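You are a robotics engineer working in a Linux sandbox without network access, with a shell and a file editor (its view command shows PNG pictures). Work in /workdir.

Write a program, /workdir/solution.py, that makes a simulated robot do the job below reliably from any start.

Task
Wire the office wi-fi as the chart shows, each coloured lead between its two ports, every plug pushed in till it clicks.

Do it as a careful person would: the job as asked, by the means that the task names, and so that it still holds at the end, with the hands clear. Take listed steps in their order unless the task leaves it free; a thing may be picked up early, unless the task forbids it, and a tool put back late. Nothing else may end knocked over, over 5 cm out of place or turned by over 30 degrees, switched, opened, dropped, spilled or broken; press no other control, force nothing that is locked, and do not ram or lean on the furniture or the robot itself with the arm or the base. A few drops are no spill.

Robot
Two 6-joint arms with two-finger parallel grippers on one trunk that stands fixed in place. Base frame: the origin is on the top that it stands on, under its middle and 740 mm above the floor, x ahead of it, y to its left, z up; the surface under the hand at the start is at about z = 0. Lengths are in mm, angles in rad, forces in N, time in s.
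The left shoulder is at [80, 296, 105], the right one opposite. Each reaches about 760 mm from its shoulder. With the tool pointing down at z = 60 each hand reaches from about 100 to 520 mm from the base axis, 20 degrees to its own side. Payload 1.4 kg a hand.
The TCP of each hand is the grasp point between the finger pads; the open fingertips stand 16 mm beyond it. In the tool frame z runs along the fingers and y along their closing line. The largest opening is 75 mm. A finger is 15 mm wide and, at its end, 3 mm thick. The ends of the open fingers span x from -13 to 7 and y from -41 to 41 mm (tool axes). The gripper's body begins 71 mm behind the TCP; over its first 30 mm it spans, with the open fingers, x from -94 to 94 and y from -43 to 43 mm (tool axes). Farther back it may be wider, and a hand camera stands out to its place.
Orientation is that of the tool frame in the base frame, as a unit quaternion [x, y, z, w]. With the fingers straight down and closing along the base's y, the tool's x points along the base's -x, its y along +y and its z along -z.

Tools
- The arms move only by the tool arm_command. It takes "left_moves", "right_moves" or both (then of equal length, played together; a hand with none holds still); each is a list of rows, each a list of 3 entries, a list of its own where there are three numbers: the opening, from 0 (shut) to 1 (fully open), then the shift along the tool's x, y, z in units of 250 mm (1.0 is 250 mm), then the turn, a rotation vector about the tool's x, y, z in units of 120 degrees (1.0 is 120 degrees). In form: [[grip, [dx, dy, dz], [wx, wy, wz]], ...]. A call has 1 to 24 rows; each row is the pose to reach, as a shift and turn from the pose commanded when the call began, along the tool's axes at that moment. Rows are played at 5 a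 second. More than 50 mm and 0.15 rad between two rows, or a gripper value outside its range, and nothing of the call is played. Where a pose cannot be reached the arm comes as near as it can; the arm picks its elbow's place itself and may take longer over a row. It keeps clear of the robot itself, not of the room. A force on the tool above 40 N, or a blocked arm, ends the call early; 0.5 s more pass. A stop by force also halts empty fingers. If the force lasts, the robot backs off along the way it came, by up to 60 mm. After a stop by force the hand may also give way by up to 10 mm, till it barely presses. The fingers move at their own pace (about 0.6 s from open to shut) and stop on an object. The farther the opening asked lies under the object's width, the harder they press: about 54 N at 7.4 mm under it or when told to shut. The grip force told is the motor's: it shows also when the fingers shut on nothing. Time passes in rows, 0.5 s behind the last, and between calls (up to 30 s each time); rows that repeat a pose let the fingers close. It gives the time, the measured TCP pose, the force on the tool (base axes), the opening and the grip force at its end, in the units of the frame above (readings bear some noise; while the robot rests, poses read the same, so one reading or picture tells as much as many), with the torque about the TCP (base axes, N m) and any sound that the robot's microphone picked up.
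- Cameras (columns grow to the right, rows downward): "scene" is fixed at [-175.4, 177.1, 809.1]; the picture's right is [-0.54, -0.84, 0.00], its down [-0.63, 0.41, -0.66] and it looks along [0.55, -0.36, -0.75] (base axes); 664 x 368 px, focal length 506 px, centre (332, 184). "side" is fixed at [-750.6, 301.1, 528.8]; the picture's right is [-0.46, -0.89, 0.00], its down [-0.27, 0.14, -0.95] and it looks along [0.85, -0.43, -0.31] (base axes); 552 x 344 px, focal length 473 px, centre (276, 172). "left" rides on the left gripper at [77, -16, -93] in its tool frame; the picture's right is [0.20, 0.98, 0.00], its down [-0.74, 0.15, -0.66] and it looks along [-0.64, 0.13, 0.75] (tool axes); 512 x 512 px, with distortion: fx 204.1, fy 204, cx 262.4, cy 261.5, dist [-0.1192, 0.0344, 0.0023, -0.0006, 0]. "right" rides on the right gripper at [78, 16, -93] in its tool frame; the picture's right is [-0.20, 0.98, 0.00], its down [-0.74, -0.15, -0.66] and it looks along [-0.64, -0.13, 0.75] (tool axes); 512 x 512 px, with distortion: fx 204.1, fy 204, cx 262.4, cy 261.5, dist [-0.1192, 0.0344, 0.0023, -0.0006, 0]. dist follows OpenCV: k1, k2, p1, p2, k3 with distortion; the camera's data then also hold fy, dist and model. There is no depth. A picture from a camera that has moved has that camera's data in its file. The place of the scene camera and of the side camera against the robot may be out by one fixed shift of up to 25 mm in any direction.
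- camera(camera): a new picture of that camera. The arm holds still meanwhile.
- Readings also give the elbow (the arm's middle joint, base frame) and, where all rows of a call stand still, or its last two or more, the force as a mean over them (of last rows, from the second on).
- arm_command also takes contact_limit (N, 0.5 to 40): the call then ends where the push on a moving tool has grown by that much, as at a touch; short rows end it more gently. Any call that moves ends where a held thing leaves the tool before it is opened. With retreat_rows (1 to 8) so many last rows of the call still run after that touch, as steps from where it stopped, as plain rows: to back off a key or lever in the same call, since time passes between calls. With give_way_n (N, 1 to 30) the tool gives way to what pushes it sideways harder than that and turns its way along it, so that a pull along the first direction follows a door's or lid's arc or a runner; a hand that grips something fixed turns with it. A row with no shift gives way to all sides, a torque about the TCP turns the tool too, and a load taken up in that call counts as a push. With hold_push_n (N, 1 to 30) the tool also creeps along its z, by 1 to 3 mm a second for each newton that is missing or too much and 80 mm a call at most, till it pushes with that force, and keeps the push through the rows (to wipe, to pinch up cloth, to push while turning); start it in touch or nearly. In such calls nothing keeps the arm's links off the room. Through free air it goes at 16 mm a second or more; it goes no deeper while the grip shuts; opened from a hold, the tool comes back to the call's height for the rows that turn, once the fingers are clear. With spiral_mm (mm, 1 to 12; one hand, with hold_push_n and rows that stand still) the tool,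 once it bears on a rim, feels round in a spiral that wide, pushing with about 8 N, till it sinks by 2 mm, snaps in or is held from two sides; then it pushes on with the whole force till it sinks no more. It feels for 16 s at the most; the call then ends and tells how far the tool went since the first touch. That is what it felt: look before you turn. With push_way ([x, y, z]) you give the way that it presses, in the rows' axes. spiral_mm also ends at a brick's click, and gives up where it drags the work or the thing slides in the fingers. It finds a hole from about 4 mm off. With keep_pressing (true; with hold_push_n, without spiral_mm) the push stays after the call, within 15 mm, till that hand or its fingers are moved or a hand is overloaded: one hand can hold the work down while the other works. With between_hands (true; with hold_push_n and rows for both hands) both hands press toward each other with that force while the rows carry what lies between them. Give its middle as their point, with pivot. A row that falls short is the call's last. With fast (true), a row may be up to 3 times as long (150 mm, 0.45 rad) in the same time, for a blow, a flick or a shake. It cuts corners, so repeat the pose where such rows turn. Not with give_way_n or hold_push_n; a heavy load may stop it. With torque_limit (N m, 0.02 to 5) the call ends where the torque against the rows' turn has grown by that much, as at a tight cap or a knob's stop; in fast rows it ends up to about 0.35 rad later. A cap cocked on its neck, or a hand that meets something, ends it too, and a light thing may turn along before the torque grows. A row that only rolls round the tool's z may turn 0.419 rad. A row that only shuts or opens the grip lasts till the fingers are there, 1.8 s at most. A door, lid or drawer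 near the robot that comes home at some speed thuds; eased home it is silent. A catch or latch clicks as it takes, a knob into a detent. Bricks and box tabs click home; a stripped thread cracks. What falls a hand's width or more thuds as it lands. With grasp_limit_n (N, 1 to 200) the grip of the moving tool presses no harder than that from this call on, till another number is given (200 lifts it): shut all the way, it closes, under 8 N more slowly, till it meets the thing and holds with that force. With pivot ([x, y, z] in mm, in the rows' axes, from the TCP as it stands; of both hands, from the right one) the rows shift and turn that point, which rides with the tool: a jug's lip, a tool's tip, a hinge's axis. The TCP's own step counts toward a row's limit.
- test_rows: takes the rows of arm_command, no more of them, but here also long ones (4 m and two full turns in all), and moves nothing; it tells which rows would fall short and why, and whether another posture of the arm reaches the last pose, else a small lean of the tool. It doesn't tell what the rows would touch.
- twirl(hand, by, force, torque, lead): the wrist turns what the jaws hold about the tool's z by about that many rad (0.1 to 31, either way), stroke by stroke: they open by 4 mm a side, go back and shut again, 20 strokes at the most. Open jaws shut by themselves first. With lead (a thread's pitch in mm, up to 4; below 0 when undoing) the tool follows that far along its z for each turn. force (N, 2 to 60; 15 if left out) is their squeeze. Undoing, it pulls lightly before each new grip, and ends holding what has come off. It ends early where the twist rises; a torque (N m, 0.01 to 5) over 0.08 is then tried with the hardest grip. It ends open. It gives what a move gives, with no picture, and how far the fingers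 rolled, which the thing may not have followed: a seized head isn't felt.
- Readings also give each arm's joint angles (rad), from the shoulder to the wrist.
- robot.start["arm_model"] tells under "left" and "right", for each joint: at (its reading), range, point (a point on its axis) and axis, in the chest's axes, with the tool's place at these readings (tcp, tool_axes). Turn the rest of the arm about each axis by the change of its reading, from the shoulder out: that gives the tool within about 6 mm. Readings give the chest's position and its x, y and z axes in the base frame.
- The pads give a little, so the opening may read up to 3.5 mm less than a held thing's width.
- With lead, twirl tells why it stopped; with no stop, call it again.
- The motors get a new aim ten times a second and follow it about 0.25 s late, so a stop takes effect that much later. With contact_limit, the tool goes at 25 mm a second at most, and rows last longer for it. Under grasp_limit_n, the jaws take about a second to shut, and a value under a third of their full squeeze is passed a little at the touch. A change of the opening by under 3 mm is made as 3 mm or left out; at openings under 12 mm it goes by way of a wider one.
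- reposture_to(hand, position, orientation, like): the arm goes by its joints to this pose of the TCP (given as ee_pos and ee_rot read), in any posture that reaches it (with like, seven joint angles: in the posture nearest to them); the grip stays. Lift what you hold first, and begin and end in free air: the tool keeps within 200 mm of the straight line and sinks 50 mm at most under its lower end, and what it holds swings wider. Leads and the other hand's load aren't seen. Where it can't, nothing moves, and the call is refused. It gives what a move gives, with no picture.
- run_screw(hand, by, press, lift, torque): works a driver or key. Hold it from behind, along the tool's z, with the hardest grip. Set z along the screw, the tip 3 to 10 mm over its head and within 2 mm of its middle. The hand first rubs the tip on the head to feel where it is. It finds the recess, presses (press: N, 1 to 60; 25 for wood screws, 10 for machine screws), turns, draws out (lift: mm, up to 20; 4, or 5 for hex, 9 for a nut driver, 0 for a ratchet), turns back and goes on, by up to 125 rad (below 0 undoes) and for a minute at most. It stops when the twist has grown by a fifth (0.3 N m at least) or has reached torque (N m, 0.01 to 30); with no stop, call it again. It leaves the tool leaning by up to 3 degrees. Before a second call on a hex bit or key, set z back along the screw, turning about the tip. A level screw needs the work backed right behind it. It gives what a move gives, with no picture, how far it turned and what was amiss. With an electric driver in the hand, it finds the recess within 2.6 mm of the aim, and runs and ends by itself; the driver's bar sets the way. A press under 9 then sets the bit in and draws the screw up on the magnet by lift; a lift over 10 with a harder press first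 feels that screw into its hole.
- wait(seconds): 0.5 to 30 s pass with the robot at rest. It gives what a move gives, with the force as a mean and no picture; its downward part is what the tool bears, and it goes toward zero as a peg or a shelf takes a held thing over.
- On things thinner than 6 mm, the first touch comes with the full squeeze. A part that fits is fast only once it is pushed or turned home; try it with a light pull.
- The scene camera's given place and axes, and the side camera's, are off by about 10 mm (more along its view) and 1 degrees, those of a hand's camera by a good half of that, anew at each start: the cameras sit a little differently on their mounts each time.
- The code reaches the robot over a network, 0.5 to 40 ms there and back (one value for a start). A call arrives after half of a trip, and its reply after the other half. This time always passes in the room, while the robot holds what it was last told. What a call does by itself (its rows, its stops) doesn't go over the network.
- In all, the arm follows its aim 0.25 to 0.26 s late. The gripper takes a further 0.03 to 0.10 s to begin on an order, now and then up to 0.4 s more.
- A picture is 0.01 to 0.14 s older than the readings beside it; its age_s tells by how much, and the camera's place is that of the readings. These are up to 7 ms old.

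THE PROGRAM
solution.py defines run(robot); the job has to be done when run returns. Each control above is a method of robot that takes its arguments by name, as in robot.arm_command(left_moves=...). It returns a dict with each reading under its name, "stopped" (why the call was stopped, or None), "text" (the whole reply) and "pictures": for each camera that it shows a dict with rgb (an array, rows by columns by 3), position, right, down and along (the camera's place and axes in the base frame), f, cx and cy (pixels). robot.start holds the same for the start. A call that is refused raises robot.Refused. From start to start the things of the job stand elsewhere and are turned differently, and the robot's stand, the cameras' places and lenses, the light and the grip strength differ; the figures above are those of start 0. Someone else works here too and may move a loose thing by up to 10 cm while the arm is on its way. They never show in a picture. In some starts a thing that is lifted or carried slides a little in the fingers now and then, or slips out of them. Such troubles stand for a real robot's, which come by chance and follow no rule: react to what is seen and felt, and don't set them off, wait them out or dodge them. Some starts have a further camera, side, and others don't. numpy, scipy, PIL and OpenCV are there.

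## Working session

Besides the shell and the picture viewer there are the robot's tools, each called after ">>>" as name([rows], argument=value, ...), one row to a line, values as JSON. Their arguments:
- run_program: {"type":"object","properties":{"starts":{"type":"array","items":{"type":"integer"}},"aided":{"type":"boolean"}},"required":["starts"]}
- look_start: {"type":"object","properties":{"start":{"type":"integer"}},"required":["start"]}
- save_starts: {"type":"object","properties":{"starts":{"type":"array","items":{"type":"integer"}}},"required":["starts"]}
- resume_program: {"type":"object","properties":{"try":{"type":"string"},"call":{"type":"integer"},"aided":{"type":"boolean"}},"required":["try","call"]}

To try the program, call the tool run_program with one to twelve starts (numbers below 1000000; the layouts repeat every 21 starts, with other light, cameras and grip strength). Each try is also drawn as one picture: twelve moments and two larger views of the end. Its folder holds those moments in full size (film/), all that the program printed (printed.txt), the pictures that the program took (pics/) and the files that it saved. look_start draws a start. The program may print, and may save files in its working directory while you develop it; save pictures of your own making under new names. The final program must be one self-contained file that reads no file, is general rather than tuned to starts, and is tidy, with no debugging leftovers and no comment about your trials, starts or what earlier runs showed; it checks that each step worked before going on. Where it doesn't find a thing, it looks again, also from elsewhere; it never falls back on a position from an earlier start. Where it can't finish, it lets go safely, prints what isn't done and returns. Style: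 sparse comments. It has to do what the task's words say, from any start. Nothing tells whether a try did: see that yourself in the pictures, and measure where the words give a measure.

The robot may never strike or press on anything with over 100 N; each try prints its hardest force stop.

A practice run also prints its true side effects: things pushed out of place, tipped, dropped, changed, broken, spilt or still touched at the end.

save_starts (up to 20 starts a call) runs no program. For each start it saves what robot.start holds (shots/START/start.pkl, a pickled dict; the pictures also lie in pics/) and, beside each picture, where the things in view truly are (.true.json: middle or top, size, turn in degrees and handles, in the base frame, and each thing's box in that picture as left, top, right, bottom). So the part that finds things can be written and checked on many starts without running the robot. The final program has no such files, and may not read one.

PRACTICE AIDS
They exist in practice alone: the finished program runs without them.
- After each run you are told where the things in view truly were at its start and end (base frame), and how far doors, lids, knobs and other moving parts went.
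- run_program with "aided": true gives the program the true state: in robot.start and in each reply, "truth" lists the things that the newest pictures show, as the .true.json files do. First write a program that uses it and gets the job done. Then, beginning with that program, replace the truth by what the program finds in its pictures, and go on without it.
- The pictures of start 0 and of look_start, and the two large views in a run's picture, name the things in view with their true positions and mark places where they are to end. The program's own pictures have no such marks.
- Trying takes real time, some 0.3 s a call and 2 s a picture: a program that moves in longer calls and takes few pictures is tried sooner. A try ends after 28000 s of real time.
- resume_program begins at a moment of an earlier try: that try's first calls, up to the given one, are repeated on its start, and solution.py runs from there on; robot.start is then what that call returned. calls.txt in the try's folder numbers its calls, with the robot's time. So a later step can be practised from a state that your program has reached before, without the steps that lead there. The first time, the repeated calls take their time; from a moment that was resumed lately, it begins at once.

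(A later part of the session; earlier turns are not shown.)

View /workdir/view/m0.png

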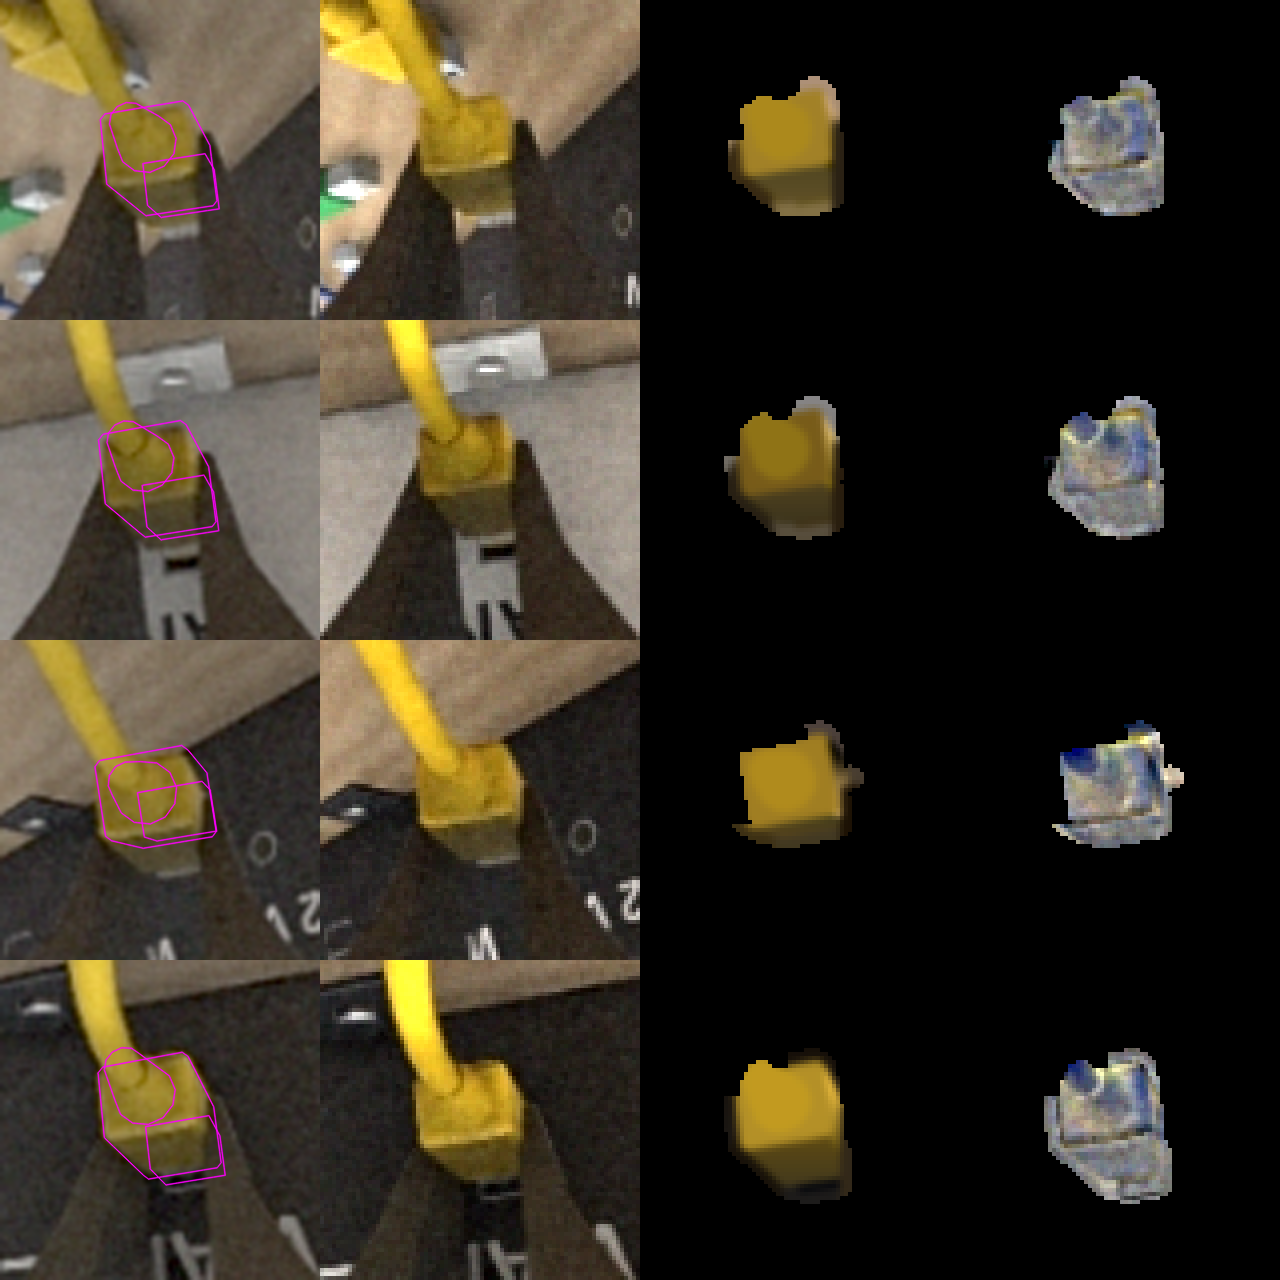

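```bash
cd /workdir; ls; ls src tools runs; wc -l src/*.py tools/*; cat tools/build.sh
```

```text
__pycache__
old
pics
runs
shots
solution.py
src
start0
tools
view
runs:
003_start0
004_start0
004_start12
004_start19
005_start0
006_start0
007_start0
008_start0
009_start0

src:
a_geom.py
b_cam.py
c_row.py
d_calib.py
e_plug.py
f_arm.py
x_2.py
x_3.py
x_4.py
x_exp.py
z_dev.py

tools:
build.sh
com.py
fing.py
lib.py
mont.py
ortho.py
ortho2.py
ortho3.py
ortho4.py
sfm.py
t1.py
t2.py
t3.py
t4.py
t_acq.py
t_cal.py
t_desk.py
t_model.py
t_model2.py
t_plug.py
  127 src/a_geom.py
  122 src/b_cam.py
  159 src/c_row.py
  152 src/d_calib.py
  219 src/e_plug.py
   61 src/f_arm.py
   22 src/x_2.py
   57 src/x_3.py
   17 src/x_4.py
   38 src/x_exp.py
   18 src/z_dev.py
    3 tools/build.sh
   23 tools/com.py
   50 tools/fing.py
   30 tools/lib.py
   13 tools/mont.py
   24 tools/ortho.py
   26 tools/ortho2.py
   36 tools/ortho3.py
   10 tools/ortho4.py
   69 tools/sfm.py
   12 tools/t1.py
   23 tools/t2.py
   10 tools/t3.py
   13 tools/t4.py
   22 tools/t_acq.py
   10 tools/t_cal.py
   18 tools/t_desk.py
   18 tools/t_model.py
   63 tools/t_model2.py
   16 tools/t_plug.py
 1481 total
#!/bin/bash
# usage: build.sh [extra files...]  -> solution.py from src/[a-v]_*.py + extras
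cd /workdir/src; cat [a-v]_*.py "$@" > ../solution.py; python -m py_compile ../solution.py && echo built $(wc -l < ../solution.py)
```

```bash
cd /workdir; cat src/a_geom.py src/b_cam.py src/c_row.py
```

```text
"""Wires the office wi-fi with the right arm and its hand camera.

Lengths are in mm. The desk frame has its origin under the middle of the router's front:
x runs along the row of boxes, y into their fronts, z up.
"""
import cv2
import numpy as np
from scipy.ndimage import map_coordinates
from scipy.spatial.transform import Rotation

inv = np.linalg.inv
norm = np.linalg.norm


# ---------------------------------------------------------------- geometry

def rotm(v):
    return cv2.Rodrigues(np.asarray(v, float))[0]


def rotv(R):
    return Rotation.from_matrix(R).as_rotvec()


def frame(R=None, p=(0, 0, 0)):
    T = np.eye(4)
    if R is not None:
        T[:3, :3] = R
    T[:3, 3] = p
    return T


def shift(*p):
    return frame(None, p)


def se3(v):
    return frame(rotm(v[3:6]), v[:3])


def log6(T):
    return np.r_[T[:3, 3], rotv(T[:3, :3])]


def apply(T, P):
    return np.asarray(P, float) @ T[:3, :3].T + T[:3, 3]


def heading(p, yaw, pitch=0.0, roll=0.0):
    """A frame at p whose x points along yaw and pitch degrees below the level."""
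    return frame(Rotation.from_euler('ZYX', [yaw, pitch, roll], degrees=True).as_matrix(), p)


def tool_pose(p, yaw, lean):
    """Fingers down, leaning by so many degrees so that they point toward yaw."""
    return heading(p, yaw, 180.0 - lean)


def yaw_of(T):
    return np.degrees(np.arctan2(T[1, 0], T[0, 0]))


def wrap(a):
    return (a + 180.0) % 360.0 - 180.0


def between(A, B, u):
    return A @ se3(log6(inv(A) @ B) * u)


def cuboid(x0, x1, half_y, half_z):
    return np.array([[x, y, z] for x in (x0, x1) for y in (-half_y, half_y) for z in (-half_z, half_z)], float)


class Chain:
    """The arm's nominal kinematics in the base frame."""

    def __init__(self, start):
        model = start['arm_model']['right']
        chest = frame(np.array(start['chest axes']).T, start['chest position'])
        self.used = [i for i, a in enumerate(model['axis']) if norm(a) > 0.5]
        self.zero = np.array(model['at'])[self.used]
        self.range = np.array(model['range'])[self.used]
        self.points = apply(chest, np.array(model['point'])[self.used])
        axes = np.array(model['axis'])[self.used] @ chest[:3, :3].T
        self.axes = axes / norm(axes, axis=1)[:, None]
        self.tool = chest @ frame(Rotation.from_matrix(np.array(model['tool_axes']).T).as_matrix(), model['tcp'])

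    def links(self, q):
        A, points, axes = np.eye(4), np.empty((6, 3)), np.empty((6, 3))
        for i in range(6):
            points[i], axes[i] = A[:3, :3] @ self.points[i] + A[:3, 3], A[:3, :3] @ self.axes[i]
            R = rotm(self.axes[i] * (q[i] - self.zero[i]))
            A = A @ frame(R, self.points[i] - R @ self.points[i])
        return A @ self.tool, points, axes

    def fk(self, q):
        return self.links(q)[0]

    def ik(self, T, q):
        q = np.array(q, float)
        for _ in range(40):
            M, points, axes = self.links(q)
            e = np.r_[T[:3, 3] - M[:3, 3], 200 * rotv(T[:3, :3] @ M[:3, :3].T)]
            if norm(e) < 0.05:
                return q
            J = np.vstack([np.cross(axes, M[:3, 3] - points).T, 200 * axes.T])
            step = np.linalg.solve(J.T @ J + 25 * np.eye(6), J.T @ e)
            q += step * min(1.0, 0.5 / np.abs(step).max())
        return None

    def seed(self, T):
        """Joint angles near those of the elbow-up posture that reaches T."""
        def azimuth(p):
            return np.arctan2(*(p - self.points[0])[1::-1])

        q = self.zero.copy()
        q[0] += (azimuth(T[:3, 3]) - azimuth(self.tool[:3, 3])) * self.axes[0, 2]
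        turn = self.fk(q)[:3, :3].T @ T[:3, :3]
        spin = np.arctan2(turn[1, 0] - turn[0, 1], turn[0, 0] + turn[1, 1])
        q[5] += spin * np.sign(self.axes[5] @ self.tool[:3, 2])
        return q

    def margin(self, q):
        return np.minimum(q - self.range[:, 0], self.range[:, 1] - q).min()


# ---------------------------------------------------------------- camera and fingers

# Corners of a finger in the tool frame; y counts outward from its pad.
FINGER = np.array([[7.8, 24.6, -62.1], [6.0, 24.3, -51.0], [5.8, 7.5, -10.6], [5.6, 2.7, 16.5],
                   [5.5, 0, 16.5], [-6.9, 0, 16.7], [-37.4, 0, -23.3], [-80, 0, -62], [8, 0, -64]])
FINGER_EDGES = [(0, 1, 4), (1, 2, 14), (2, 3, 6), (3, 4, 1), (4, 5, 2), (5, 6, 16)]


def finger(side, width):
    return np.c_[FINGER[:, 0], side * (width / 2 + FINGER[:, 1]), FINGER[:, 2]]


class Lens:
    def __init__(self, picture):
        self.f = np.array([picture['f'], picture.get('fy', picture['f'])])
        self.c = np.array([picture['cx'], picture['cy']]) - 0.5
        self.dist = np.array(picture.get('dist', [0] * 5), float)
        self.h, self.w = picture['rgb'].shape[:2]
        K = np.array([[self.f[0], 0, self.c[0]], [0, self.f[1], self.c[1]], [0, 0, 1]])
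        grid = np.stack(np.meshgrid(np.arange(self.w), np.arange(self.h)), -1).astype(float)
        flat = cv2.undistortPointsIter(grid.reshape(-1, 1, 2), K, self.dist, None, None, (3, 30, 1e-6))
        self.rays = np.dstack([flat.reshape(self.h, self.w, 2), np.ones((self.h, self.w))])

    def project(self, P, C):
        c = (np.asarray(P, float) - C[:3, 3]) @ C[:3, :3]
        depth = np.maximum(c[..., 2], 0.2 * norm(c, axis=-1) + 1e-6)
        x, y = c[..., 0] / depth, c[..., 1] / depth
        k1, k2, p1, p2, k3 = self.dist
        r2 = x * x + y * y
        g = 1 + r2 * (k1 + r2 * (k2 + r2 * k3))
        return np.stack([x * g + 2 * p1 * x * y + p2 * (r2 + 2 * x * x),
                         y * g + p1 * (r2 + 2 * y * y) + 2 * p2 * x * y], -1) * self.f + self.c

    def inside(self, uv, border=0):
        return ((uv >= border) & (uv <= np.array([self.w, self.h]) - 1 - border)).all(-1)

    def outline(self, P, C):
        """The picture of a convex body, as a polygon."""
        c = (P - C[:3, 3]) @ C[:3, :3]
        order = cv2.convexHull((c[:, :2] / np.maximum(c[:, 2:], 1)).astype(np.float32), returnPoints=False)[:, 0]
        A, B = P[order], P[np.roll(order, -1)]
        u = np.linspace(0, 1, 5, endpoint=False)[None, :, None]
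        return self.project((A[:, None] * (1 - u) + B[:, None] * u).reshape(-1, 3), C)

    def fill(self, bodies, C):
        mask = np.zeros((self.h, self.w), np.uint8)
        for P in bodies:
            cv2.fillPoly(mask, [np.round(np.clip(self.outline(P, C), -2000, 2000) * 16).astype(np.int32)], 1, shift=4)
        return mask


def sample(image, uv):
    uv = uv.astype(np.float32)
    if uv.ndim == 2:
        return cv2.remap(image, uv[None, :, 0], uv[None, :, 1], cv2.INTER_LINEAR)[0]
    return cv2.remap(image, uv[..., 0], uv[..., 1], cv2.INTER_LINEAR)


def grow(mask, r):
    return cv2.dilate(mask.astype(np.uint8), cv2.getStructuringElement(cv2.MORPH_ELLIPSE, (2 * r + 1,) * 2))


def hand_mask(lens, mount, width):
    bodies = [finger(-1, width), finger(1, width), cuboid(-90, 10, 50 + width / 6, 12) - [0, 0, 75],
              cuboid(-80, -5, 36, 45) - [0, 0, 125]]
    return lens.fill(bodies, mount)


def find_edges(image, at, normals, reach):
    """Offsets along the normals of the steepest rise of the image, and the size of that rise."""
    steps = np.arange(-reach - 1, reach + 1.01, 0.25)
    X = at[:, None] + steps[None, :, None] * normals[:, None]
    profile = map_coordinates(image, [X[..., 1], X[..., 0]], order=1, mode='nearest')
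    rise = profile[:, 8:] - profile[:, :-8]
    k, i = np.clip(rise.argmax(1), 1, rise.shape[1] - 2), np.arange(len(at))
    a, b, c = rise[i, k - 1], rise[i, k], rise[i, k + 1]
    return steps[k + 4] + 0.25 * np.clip((a - c) / (2 * (a - 2 * b + c) - 1e-9), -1, 1), b


def jacobian(f, n, steps=(0.01, 0.01, 0.01, 1e-4, 1e-4, 1e-4)):
    f0 = f(np.zeros(n))
    return f0, np.stack([(f(np.eye(n)[i] * steps[i]) - f0) / steps[i] for i in range(n)], -1)


MOUNT_SPREAD = np.array([4.0, 4.0, 7.0, 0.008, 0.008, 0.008])


def fit_mount(lens, nominal, greys, width):
    """The camera's true place in the tool frame, from the fingers' outline; also its information matrix."""
    image = cv2.GaussianBlur(np.percentile(greys, 75, axis=0), (0, 0), 0.7)
    points, along = [], []
    for side in (-1, 1):
        Q = finger(side, width)
        for a, b, n in FINGER_EDGES[side < 0:]:
            points += [Q[a] + (Q[b] - Q[a]) * (k + 1) / (n + 1) for k in range(n)]
            along += [(Q[b] - Q[a]) * -side * 0.01] * n
    points, along = np.array(points), np.array(along)

    def outline(v):
        at = lens.project(points, nominal @ se3(v))
        d = lens.project(points + along, nominal @ se3(v)) - at
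        return at, np.c_[d[:, 1], -d[:, 0]] / norm(d, axis=1)[:, None]

    def contrast(v):
        at, normals = outline(v)
        return np.minimum(sample(soft, at + 2 * normals) - sample(soft, at - 2 * normals), 0.4).sum()

    soft = cv2.GaussianBlur(np.log(image + 15).astype(np.float32), (0, 0), 1.5)
    v = max((np.array([x, y, z, 0, 0, 0.0]) for x in range(-12, 13, 2) for y in range(-12, 13, 2)
             for z in range(-18, 19, 6)), key=contrast)
    for reach in (6, 4, 3, 2, 2, 2):
        at, normals = outline(v)
        offset, rise = find_edges(image, at, normals, reach)
        target = at + offset[:, None] * normals
        for _ in range(3):
            r, J = jacobian(lambda d: ((outline(v + d)[0] - target) * normals).sum(1), 6)
            w = (rise > 8) / ((0.15 * reach) ** 2 + r * r)
            H = J.T @ (J * w[:, None])
            v -= np.linalg.solve(H + np.diag(MOUNT_SPREAD ** -2), J.T @ (w * r) + v / MOUNT_SPREAD ** 2)
    return v, H / 2 + np.diag(MOUNT_SPREAD ** -2)


# ---------------------------------------------------------------- the row of boxes

PORT_Z = 38.0
# name: (x, label, height of its letters, light letters, round)
PORTS = {
    'power unit 12 V OUT': (-320, '12 V OUT', 7.1, True, True),
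    'fibre modem LAN': (-200, 'LAN', 11.7, False, False),
    'router 12 V IN': (-81, '12 V IN', 8.95, True, True),
    'router WAN': (-27, 'WAN', 11.7, True, False),
    'router LAN 1': (27, 'LAN 1', 10.4, True, False),
    'router LAN 2': (81, 'LAN 2', 10.3, True, False),
    'access point LAN': (200, 'LAN', 11.7, False, False),
    'print server LAN': (330, 'LAN', 11.7, False, False),
}
CHART = {
    'red': ('power unit 12 V OUT', 'router 12 V IN'),
    'yellow': ('fibre modem LAN', 'router WAN'),
    'blue': ('router LAN 1', 'access point LAN'),
    'green': ('router LAN 2', 'print server LAN'),
}
# middle, half width, depth, height
BOXES = [(-320, 35, 85, 66), (-200, 55, 85, 66), (0, 115, 105, 68), (200, 55, 85, 66), (330, 45, 75, 66)]


def arc(x, y, rx, ry, a0, a1):
    return [(x + rx * np.cos(a), y + ry * np.sin(a)) for a in np.radians(np.linspace(a0, a1, 14))]


# Bold capitals 688 high: advance, and strokes as (thickness, path).
GLYPHS = {
    ' ': (278, []),
    'L': (611, [(144, [(139, -99), (139, 787)]), (111, [(139, 55), (530, 55)])]),
    'A': (722, [(138, [(60, -99), (361, 740), (662, -99)]), (108, [(200, 230), (520, 230)])]),
    'N': (722, [(128, [(131, -99), (131, 787)]), (128, [(591, -99), (591, 787)]), (140, [(150, 688), (570, 0)])]),
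    'W': (944, [(140, [(50, 787), (265, 0), (473, 688), (680, 0), (895, 787)])]),
    'V': (667, [(140, [(45, 787), (334, 0), (622, 787)])]),
    'I': (278, [(144, [(139, -99), (139, 787)])]),
    'O': (778, [(132, arc(389, 344, 280, 290, 0, 360))]),
    'U': (722, [(136, [(132, 787)] + arc(359, 260, 227, 205, 180, 360) + [(586, 787)])]),
    'T': (611, [(144, [(305, -99), (305, 640)]), (111, [(60, 633), (550, 633)])]),
    'E': (667, [(144, [(139, -99), (139, 787)])] + [(111, [(139, y), (560, y)]) for y in (55, 347, 633)]),
    'R': (722, [(144, [(139, -99), (139, 787)]), (150, [(400, 290), (670, -99)]),
                (120, [(139, 630)] + arc(400, 473, 185, 157, 90, -90) + [(139, 316)])]),
    '1': (556, [(138, [(302, 50), (302, 787)]), (102, [(110, 51), (480, 51)]), (100, [(110, 575), (260, 660)])]),
    '2': (556, [(120, arc(275, 490, 165, 145, 170, -35) + [(105, 100), (100, 55), (460, 55)])]),
}
DECAL_RES = 0.25


class Decal:
    """A printed mark on a box: a picture of it in the x-y plane of its frame."""

    def __init__(self, name, pose, image):
        self.name, self.pose, self.image = name, pose, image.astype(np.float32)
        self.half = np.array(image.shape[::-1]) * DECAL_RES / 2
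        self.corners = apply(pose, np.c_[np.array([[-1, -1], [1, -1], [1, 1], [-1, 1]]) * self.half, np.zeros(4)])


def lettering(text, height):
    canvas, x = np.zeros((86, 130 * len(text)), np.uint8), 0
    for letter in text:
        advance, strokes = GLYPHS[letter]
        for thickness, path in strokes:
            cv2.polylines(canvas, [np.int32(np.array(path) * 2 + [2 * x, 0])], False, 255, round(thickness / 8), shift=4)
        x += advance
    used = np.nonzero(canvas.any(0))[0]
    k = height / 86 / DECAL_RES
    ink = cv2.resize(canvas[:, used[0]:used[-1] + 1], None, fx=k, fy=k, interpolation=cv2.INTER_AREA)
    return np.pad(ink / 255.0, 12)


def socket_mark(is_round, rimmed):
    y, x = np.abs(np.mgrid[-37:38, -45:46] * DECAL_RES)
    outside = np.hypot(x, y) - 3.1 if is_round else np.maximum(x - 6.6, y - 4.6)
    if rimmed:
        return np.clip((0.6 - np.abs(outside - 0.5)) / DECAL_RES, 0, 1)
    return np.clip(outside / DECAL_RES + 0.5, 0, 1) - 1


def make_decals():
    decals = [Decal('router', shift(0.3, 21.8, 72.0), lettering('ROUTER', 16))]
    for name, (x, text, height, light, is_round) in PORTS.items():
        label = heading((x - 0.1 - 0.65 * (text == 'WAN'), 0, PORT_Z + 19.0), 0, 0, 90)
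        decals.append(Decal('label', label, lettering(text, height) * (1 if light else -1)))
        decals.append(Decal(name, heading((x, -0.35, PORT_Z), 0, 0, 90), socket_mark(is_round, name.startswith('router'))))
    return decals


def match_decal(lens, grey, clear, C, decal, reach):
    """Where a decal shows near its expected place: a point on it, that point's pixel and the match's quality."""
    eye = inv(decal.pose) @ C
    corners = lens.project(decal.corners, C)
    if eye[2, 3] < 15 or not lens.inside(corners.mean(0), 4):
        return None
    edges = np.array([corners[1] - corners[0], corners[3] - corners[0]]).T / (2 * decal.half)
    if np.linalg.svd(edges)[1][1] < 0.33:
        return None
    x0, y0 = np.maximum(np.floor(corners.min(0)).astype(int), 0)
    x1, y1 = np.minimum(np.ceil(corners.max(0)).astype(int) + 1, [lens.w, lens.h])
    rays = cv2.resize(lens.rays[y0:y1, x0:x1], None, fx=3, fy=3, interpolation=cv2.INTER_LINEAR) @ eye[:3, :3].T
    spot = eye[:2, 3] + rays[..., :2] * (eye[2, 3] / np.maximum(-rays[..., 2:], 1e-3))
    uv = (spot + decal.half) / DECAL_RES - 0.5
    model = cv2.resize(cv2.GaussianBlur(sample(decal.image, uv), (0, 0), 2.0), (x1 - x0, y1 - y0), interpolation=cv2.INTER_AREA)
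    spot = spot[1::3, 1::3]
    window = (np.abs(spot) < decal.half).all(-1).astype(np.float32)
    energy = np.abs(model) * window * clear[y0:y1, x0:x1]
    if energy.sum() < 0.4 * np.abs(decal.image).sum() * DECAL_RES ** 2 * abs(np.linalg.det(edges)):
        return None
    region = np.s_[y0:y1 + 2 * reach, x0:x1 + 2 * reach]
    image, valid = np.pad(grey, reach)[region], np.pad(clear, reach)[region].astype(np.float32)
    image = (image - image.mean()) * valid

    def corr(a, b):
        return cv2.matchTemplate(a, b, cv2.TM_CCORR).astype(float)

    n = np.maximum(corr(valid, window), 1)
    si, sm = corr(image, window), corr(valid, model * window)
    spread = np.maximum(corr(image * image, window) - si * si / n, n) * np.maximum(corr(valid, model * model * window) - sm * sm / n, 1e-3)
    score = (corr(image, model * window) - si * sm / n) / np.sqrt(spread) * (n > 0.35 * window.sum())
    j, i = np.unravel_index(score.argmax(), score.shape)
    if score[j, i] < 0.6 or not (0 < i < 2 * reach and 0 < j < 2 * reach):
        return None
    s = score[j - 1:j + 2, i - 1:i + 2]
    cross = (s[2, 2] + s[0, 0] - s[0, 2] - s[2, 0]) / 4
    curve = np.array([[s[1, 0] + s[1, 2] - 2 * s[1, 1], cross], [cross, s[0, 1] + s[2, 1] - 2 * s[1, 1]]])
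    fine = -np.linalg.solve(curve - 1e-4 * np.eye(2), [(s[1, 2] - s[1, 0]) / 2, (s[2, 1] - s[0, 1]) / 2])
    point = apply(decal.pose, np.r_[(spot * energy[..., None]).sum((0, 1)) / energy.sum(), 0])
    return point, lens.project(point, C) + [i - reach, j - reach] + np.clip(fine, -1, 1), score[j, i]


def find_router(lens, grey, C, decals):
    """Searches a picture for the router's front: the score and the desk frame in the frame of C."""
    res, model = 1.25, np.zeros((144, 880), np.float32)
    for d in decals:
        if abs(d.pose[0, 3]) < 100 and d.name != 'router':
            h, w = d.image.shape
            x, y = round((d.pose[0, 3] + 110) / DECAL_RES - w / 2), round((d.pose[2, 3] - PORT_Z + 7) / DECAL_RES - h / 2)
            part = model[max(y, 0):y + h, x:x + w]
            part += d.image[max(-y, 0):][:len(part)] * (1 if d.name == 'label' else 0.5)
    model = cv2.GaussianBlur(cv2.resize(model, None, fx=DECAL_RES / res, fy=DECAL_RES / res, interpolation=cv2.INTER_AREA), (0, 0), 1.3)
    image = np.log(grey + 20)
    x, z = np.meshgrid(np.arange(-330, 330, res), np.arange(-15, 110, res))
    grain = np.random.default_rng(0).normal(0, 0.03, x.shape).astype(np.float32)
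    facing = np.degrees(np.arctan2(C[1, 2], C[0, 2]))

    def attempt(distance, yaw, roll):
        plane = heading((*C[:2, 3], 0), facing - 90 + yaw) @ shift(0, distance, 0) @ heading((0, 0, 0), 0, roll)
        flat = sample(image, lens.project(apply(plane, np.dstack([x, 0 * x, z])), C))
        _, score, _, (i, j) = cv2.minMaxLoc(cv2.matchTemplate(cv2.GaussianBlur(flat, (0, 0), 0.9) + grain, model, cv2.TM_CCOEFF_NORMED))
        return score, plane @ shift(x[0, i] - res / 2 + 110, 0, z[j, 0] - res / 2 - PORT_Z + 7), (distance, yaw, roll)

    tries = [attempt(d, yaw, roll) for d in np.geomspace(110, 380, 22) for yaw in range(-18, 25, 7) for roll in (-2, 2)]
    best = max(tries, key=lambda t: t[0])
    for step in (1.0, 1.0, 0.5, 0.5):
        for axis in np.diag([best[2][0] * 0.025, 3.0, 1.5]) * step:
            best = max([best] + [attempt(*(best[2] + axis * sign)) for sign in (-1, 1)], key=lambda t: t[0])
    return best[:2]
```

```bash
cd /workdir; cat src/d_calib.py src/f_arm.py
```

```text
# ---------------------------------------------------------------- where the hand truly is

PLAY = np.array([2.9, 0.7, 0.5, 0.6, 1.8, 1.2]) * 1e-3
OFFSET, SLACK, SAG, LENGTH, MOUNT = np.s_[6:12], np.s_[12:18], np.s_[18:24], np.s_[24:39], np.s_[39:45]
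PICTURE_SPREAD = np.array([0.2, 0.2, 0.2, 0.001, 0.001, 0.001])
PIXEL_NOISE = 0.15


class View:
    """A picture of the hand camera, with the arm's state when it was taken."""

    def __init__(self, picture, q, slack, width):
        self.rgb = np.asarray(picture['rgb']).astype(np.float32)
        self.grey = self.rgb.mean(2)
        axes = np.array([picture['right'], picture['down'], picture['along']], float).T
        self.read = frame(Rotation.from_matrix(axes).as_matrix(), picture['position'])
        self.q, self.slack, self.width = q, slack.copy(), width
        self.points, self.pixels = np.zeros((0, 3)), np.zeros((0, 2))
        self.C = self.tool = self.hand = None
        self.tints = {}


class Calibration:
    """The errors of the arm's readings (base, joint offsets, play, sag, links, camera), fitted to the boxes' labels."""

    def __init__(self, chain, lens, nominal):
        self.chain, self.lens, self.nominal = chain, lens, nominal
        self.decals, self.views, self.base = make_decals(), [], np.eye(4)
        self.mean, spread = np.zeros(45), np.ones(45)
        spread[:6] = 60, 60, 15, 0.03, 0.03, 0.2
        spread[OFFSET] = 1e-4, 0.02, 0.02, 0.025, 0.025, 0.03
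        self.mean[SLACK], spread[SLACK] = PLAY, PLAY * 0.25
        self.mean[SAG], spread[SAG] = (0, 7e-4, 9e-4, 0.007, 0.025, 0), (1e-5, 4e-4, 8e-4, 0.003, 0.006, 1e-5)
        spread[LENGTH] = 0.8
        self.information = np.diag(spread ** -2.0)
        self.theta = self.mean.copy()

    def set_mount(self, v, information):
        self.mean[MOUNT] = self.theta[MOUNT] = v
        self.information[MOUNT, MOUNT] = information

    @property
    def mount(self):
        return self.nominal @ se3(self.theta[MOUNT])

    def effects(self, q, slack):
        """Maps from the parameters to the joints' errors and to the shift that the links' errors cause."""
        T, p, axes = self.chain.links(q)
        masses = [(1.2, (p[1] + p[2]) / 2, 2), (0.9, (p[2] + p[3]) / 2, 3), (0.4, p[3], 3), (0.4, p[4], 5),
                  (0.7, apply(T, (-44, 0, -100)), 6)]
        levers = np.array([sum(m * (c - p[i]) for m, c, link in masses if link > i) for i in range(6)])
        torque = (np.cross(levers, (0, 0, -9.81e-3)) * axes).sum(1)
        joints, links = np.zeros((6, 45)), np.zeros((3, 45))
        joints[:, OFFSET], joints[:, SLACK], joints[:, SAG] = np.eye(6), -np.diag(slack), np.diag(torque)
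        across = np.cross(axes[:5], [axes[1], p[2] - p[1], p[3] - p[2], axes[4], axes[5]])
        across /= norm(across, axis=1)[:, None]
        links[:, LENGTH] = np.vstack([axes[:5], across, np.cross(axes[:5], across)]).T
        return inv(T), joints, links

    def correction(self, q, slack):
        """What turns a read pose into the true one in the desk frame."""
        undo, joints, links = self.effects(q, slack)
        return se3(self.theta) @ self.base @ shift(*links @ self.theta) @ self.chain.fk(q + joints @ self.theta) @ undo

    def predict(self, view):
        return self.correction(view.q, view.slack) @ view.read @ se3(self.theta[MOUNT])

    def sensitivity(self, view, C):
        _, joints, links = self.effects(view.q, view.slack)
        _, p, axes = self.chain.links(view.q + joints @ self.theta)
        B, R = se3(self.theta) @ self.base, C[:3, :3]
        p, axes = apply(B, p), axes @ B[:3, :3].T
        A = np.hstack([np.cross(axes, C[:3, 3] - p) @ R, axes @ R]).T @ joints
        A[:3] += R.T @ B[:3, :3] @ links
        A[:3, :3] = A[3:, 3:6] = R.T
        A[:3, 3:6] = (np.cross(np.eye(3), C[:3, 3]) @ R).T
        A[:, MOUNT] = np.eye(6)
        return A

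    def observe(self, view, C, reach, hidden=None):
        clear = 1 - grow(view.hand if hidden is None else view.hand | hidden, 2)
        found = [m for m in (match_decal(self.lens, view.grey, clear, C, d, reach) for d in self.decals) if m]
        view.points = np.array([m[0] for m in found]).reshape(-1, 3)
        view.pixels = np.array([m[1] for m in found]).reshape(-1, 2)

    def settle(self, view, spread=PICTURE_SPREAD, tolerance=2.0):
        """Fits one picture's own pose; returns the pull of its marks on the predicted pose."""
        C, e = self.predict(view), np.zeros(6)
        pull, H = np.zeros(6), np.zeros((6, 6))
        if len(view.points):
            r, J = jacobian(lambda v: (self.lens.project(view.points, C @ se3(v)) - view.pixels).ravel(), 6)
            for scale in tolerance * np.array([16, 6, 2, 1, 1]):
                miss = ((r + J @ e).reshape(-1, 2) ** 2).sum(1) / (scale * PIXEL_NOISE) ** 2
                w = np.repeat(1 / (1 + miss), 2) / PIXEL_NOISE ** 2
                H, g = J.T @ (J * w[:, None]), J.T @ (w * r)
                e = -np.linalg.solve(H + np.diag(spread ** -2.0), g)
            view.misfit = norm((r + J @ e).reshape(-1, 2), axis=1)
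            share = inv(np.eye(6) + H * spread ** 2)
            pull, H = share @ g, share @ H
        view.C = C @ se3(e)
        view.tool = view.C @ inv(self.mount)
        return C, pull, H

    def fit(self, rounds=2, tolerance=2.0):
        for _ in range(rounds):
            H, g = self.information.copy(), self.information @ (self.theta - self.mean)
            for view in self.views:
                C, pull, h = self.settle(view, tolerance=tolerance)
                A = self.sensitivity(view, C)
                H, g = H + A.T @ h @ A, g + A.T @ pull
            self.theta -= np.linalg.solve(H, g)
        for view in self.views:
            self.settle(view, tolerance=tolerance)

    def acquire(self, views):
        """Finds the row in the pictures and fits everything to it; false if the row isn't in them."""
        self.views = list(views)
        v, information = fit_mount(self.lens, self.nominal, [view.grey for view in views], np.median([view.width for view in views]))
        self.set_mount(v, information)
        for view in views:
            view.hand = hand_mask(self.lens, self.mount, view.width)
        starts = sorted(((find_router(self.lens, view.grey, view.read @ se3(v), self.decals), view) for view in views[1:-1]),
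                        key=lambda s: -s[0][0])
        for (score, desk), first in starts:
            if score < 0.6:
                break
            self.base = inv(heading((*desk[:2, 3], 0), yaw_of(desk)))
            self.theta, self.views = self.mean.copy(), [first]
            self.observe(first, inv(desk) @ first.read @ se3(v), 8)
            self.fit(4, 30)
            for view in sorted(views, key=lambda other: norm(other.read[:3, 3] - first.read[:3, 3])):
                self.observe(view, self.predict(view), 16)
                self.views += [view] * (view is not first)
                self.fit(2, 30)
                self.fit(2, 6)
            for reach in (6, 3):
                for view in views:
                    self.observe(view, view.C, reach)
                self.fit(3)
            if sum((view.misfit < 0.5).sum() for view in views if len(view.points)) >= 5 * len(views):
                return True
        return False

    def add(self, view, hidden=None):
        view.hand = hand_mask(self.lens, self.mount, view.width)
        self.observe(view, self.predict(view), 6, hidden)
        self.settle(view, PICTURE_SPREAD * 4)
        self.observe(view, view.C, 3, hidden)
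        self.views.append(view)
        self.fit(1)


# ---------------------------------------------------------------- the arm

FULL_OPENING = 75.0


def pose_of(v):
    """The tool's pose for (x, y, z, yaw, lean, tilt); tilt rolls it about the level line that it leans along."""
    return heading(v[:3], v[3], 0, v[5]) @ heading((0, 0, 0), 0, 180.0 - v[4])


def numbers_of(T):
    closing = T[:3, 1]
    lean = np.degrees(np.arctan2(-T[2, 0], -T[2, 2]))
    return np.r_[T[:3, 3], np.degrees(np.arctan2(-closing[0], closing[1])), lean, np.degrees(np.arcsin(closing[2]))]


class Arm:
    """Plays paths on the right arm, and keeps track of its command and of the play in its joints."""

    def __init__(self, robot):
        self.robot, self.chain = robot, Chain(robot.start)
        self.slack, self.opening = np.zeros(6), FULL_OPENING
        self.read(robot.start)
        self.aim = self.pose

    def read(self, reply):
        self.pose = frame(Rotation.from_quat(reply['right_ee_rot']).as_matrix(), reply['right_ee_pos'])
        self.q = np.array(reply['right_joint angles'])[self.chain.used]
        self.width, self.force = reply['right_width'], np.array(reply['right_force'])

    def play(self, path, opening=None, **options):
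        """Moves through poses as the arm reads them; true if it got to the end."""
        openings = np.broadcast_to(self.opening if opening is None else opening, len(path))
        self.opening, self.heard = openings[-1], ''
        for first in range(0, len(path), 24):
            part = path[first:first + 24]
            steps = [log6(inv(self.aim) @ T) for T in part]
            rows = [[float(w / FULL_OPENING), (d[:3] / 250).tolist(), (d[3:] / np.radians(120)).tolist()]
                    for w, d in zip(openings[first:], steps)]
            reply = self.robot.arm_command(right_moves=rows, **options)
            before = self.q
            self.read(reply)
            self.heard += reply['text']
            arrived = not reply['stopped'] and 'out of reach' not in reply['text']
            earlier = self.chain.ik(part[-3], self.q) if arrived and len(part) > 3 else None
            for q in [self.q] if earlier is None else [earlier, self.q]:
                self.slack = np.clip(self.slack + (q - before) / (2 * PLAY + 0.001), -1, 1)
                before = q
            self.aim = part[-1] if arrived and 'hold_push_n' not in options else self.pose
            if not arrived:
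                return False
        return True

    def line(self, T, step=30.0, turn=0.12, start=None):
        start = self.aim if start is None else start
        d = log6(inv(start) @ T)
        n = int(np.ceil(max(norm(d[:3]) / step, norm(d[3:]) / turn, 1e-3)))
        return [start @ se3(d * k / n) for k in range(1, n + 1)]

    def picture(self):
        return View(self.robot.camera(camera='right')['pictures']['right'], self.q, self.slack, self.width)
```

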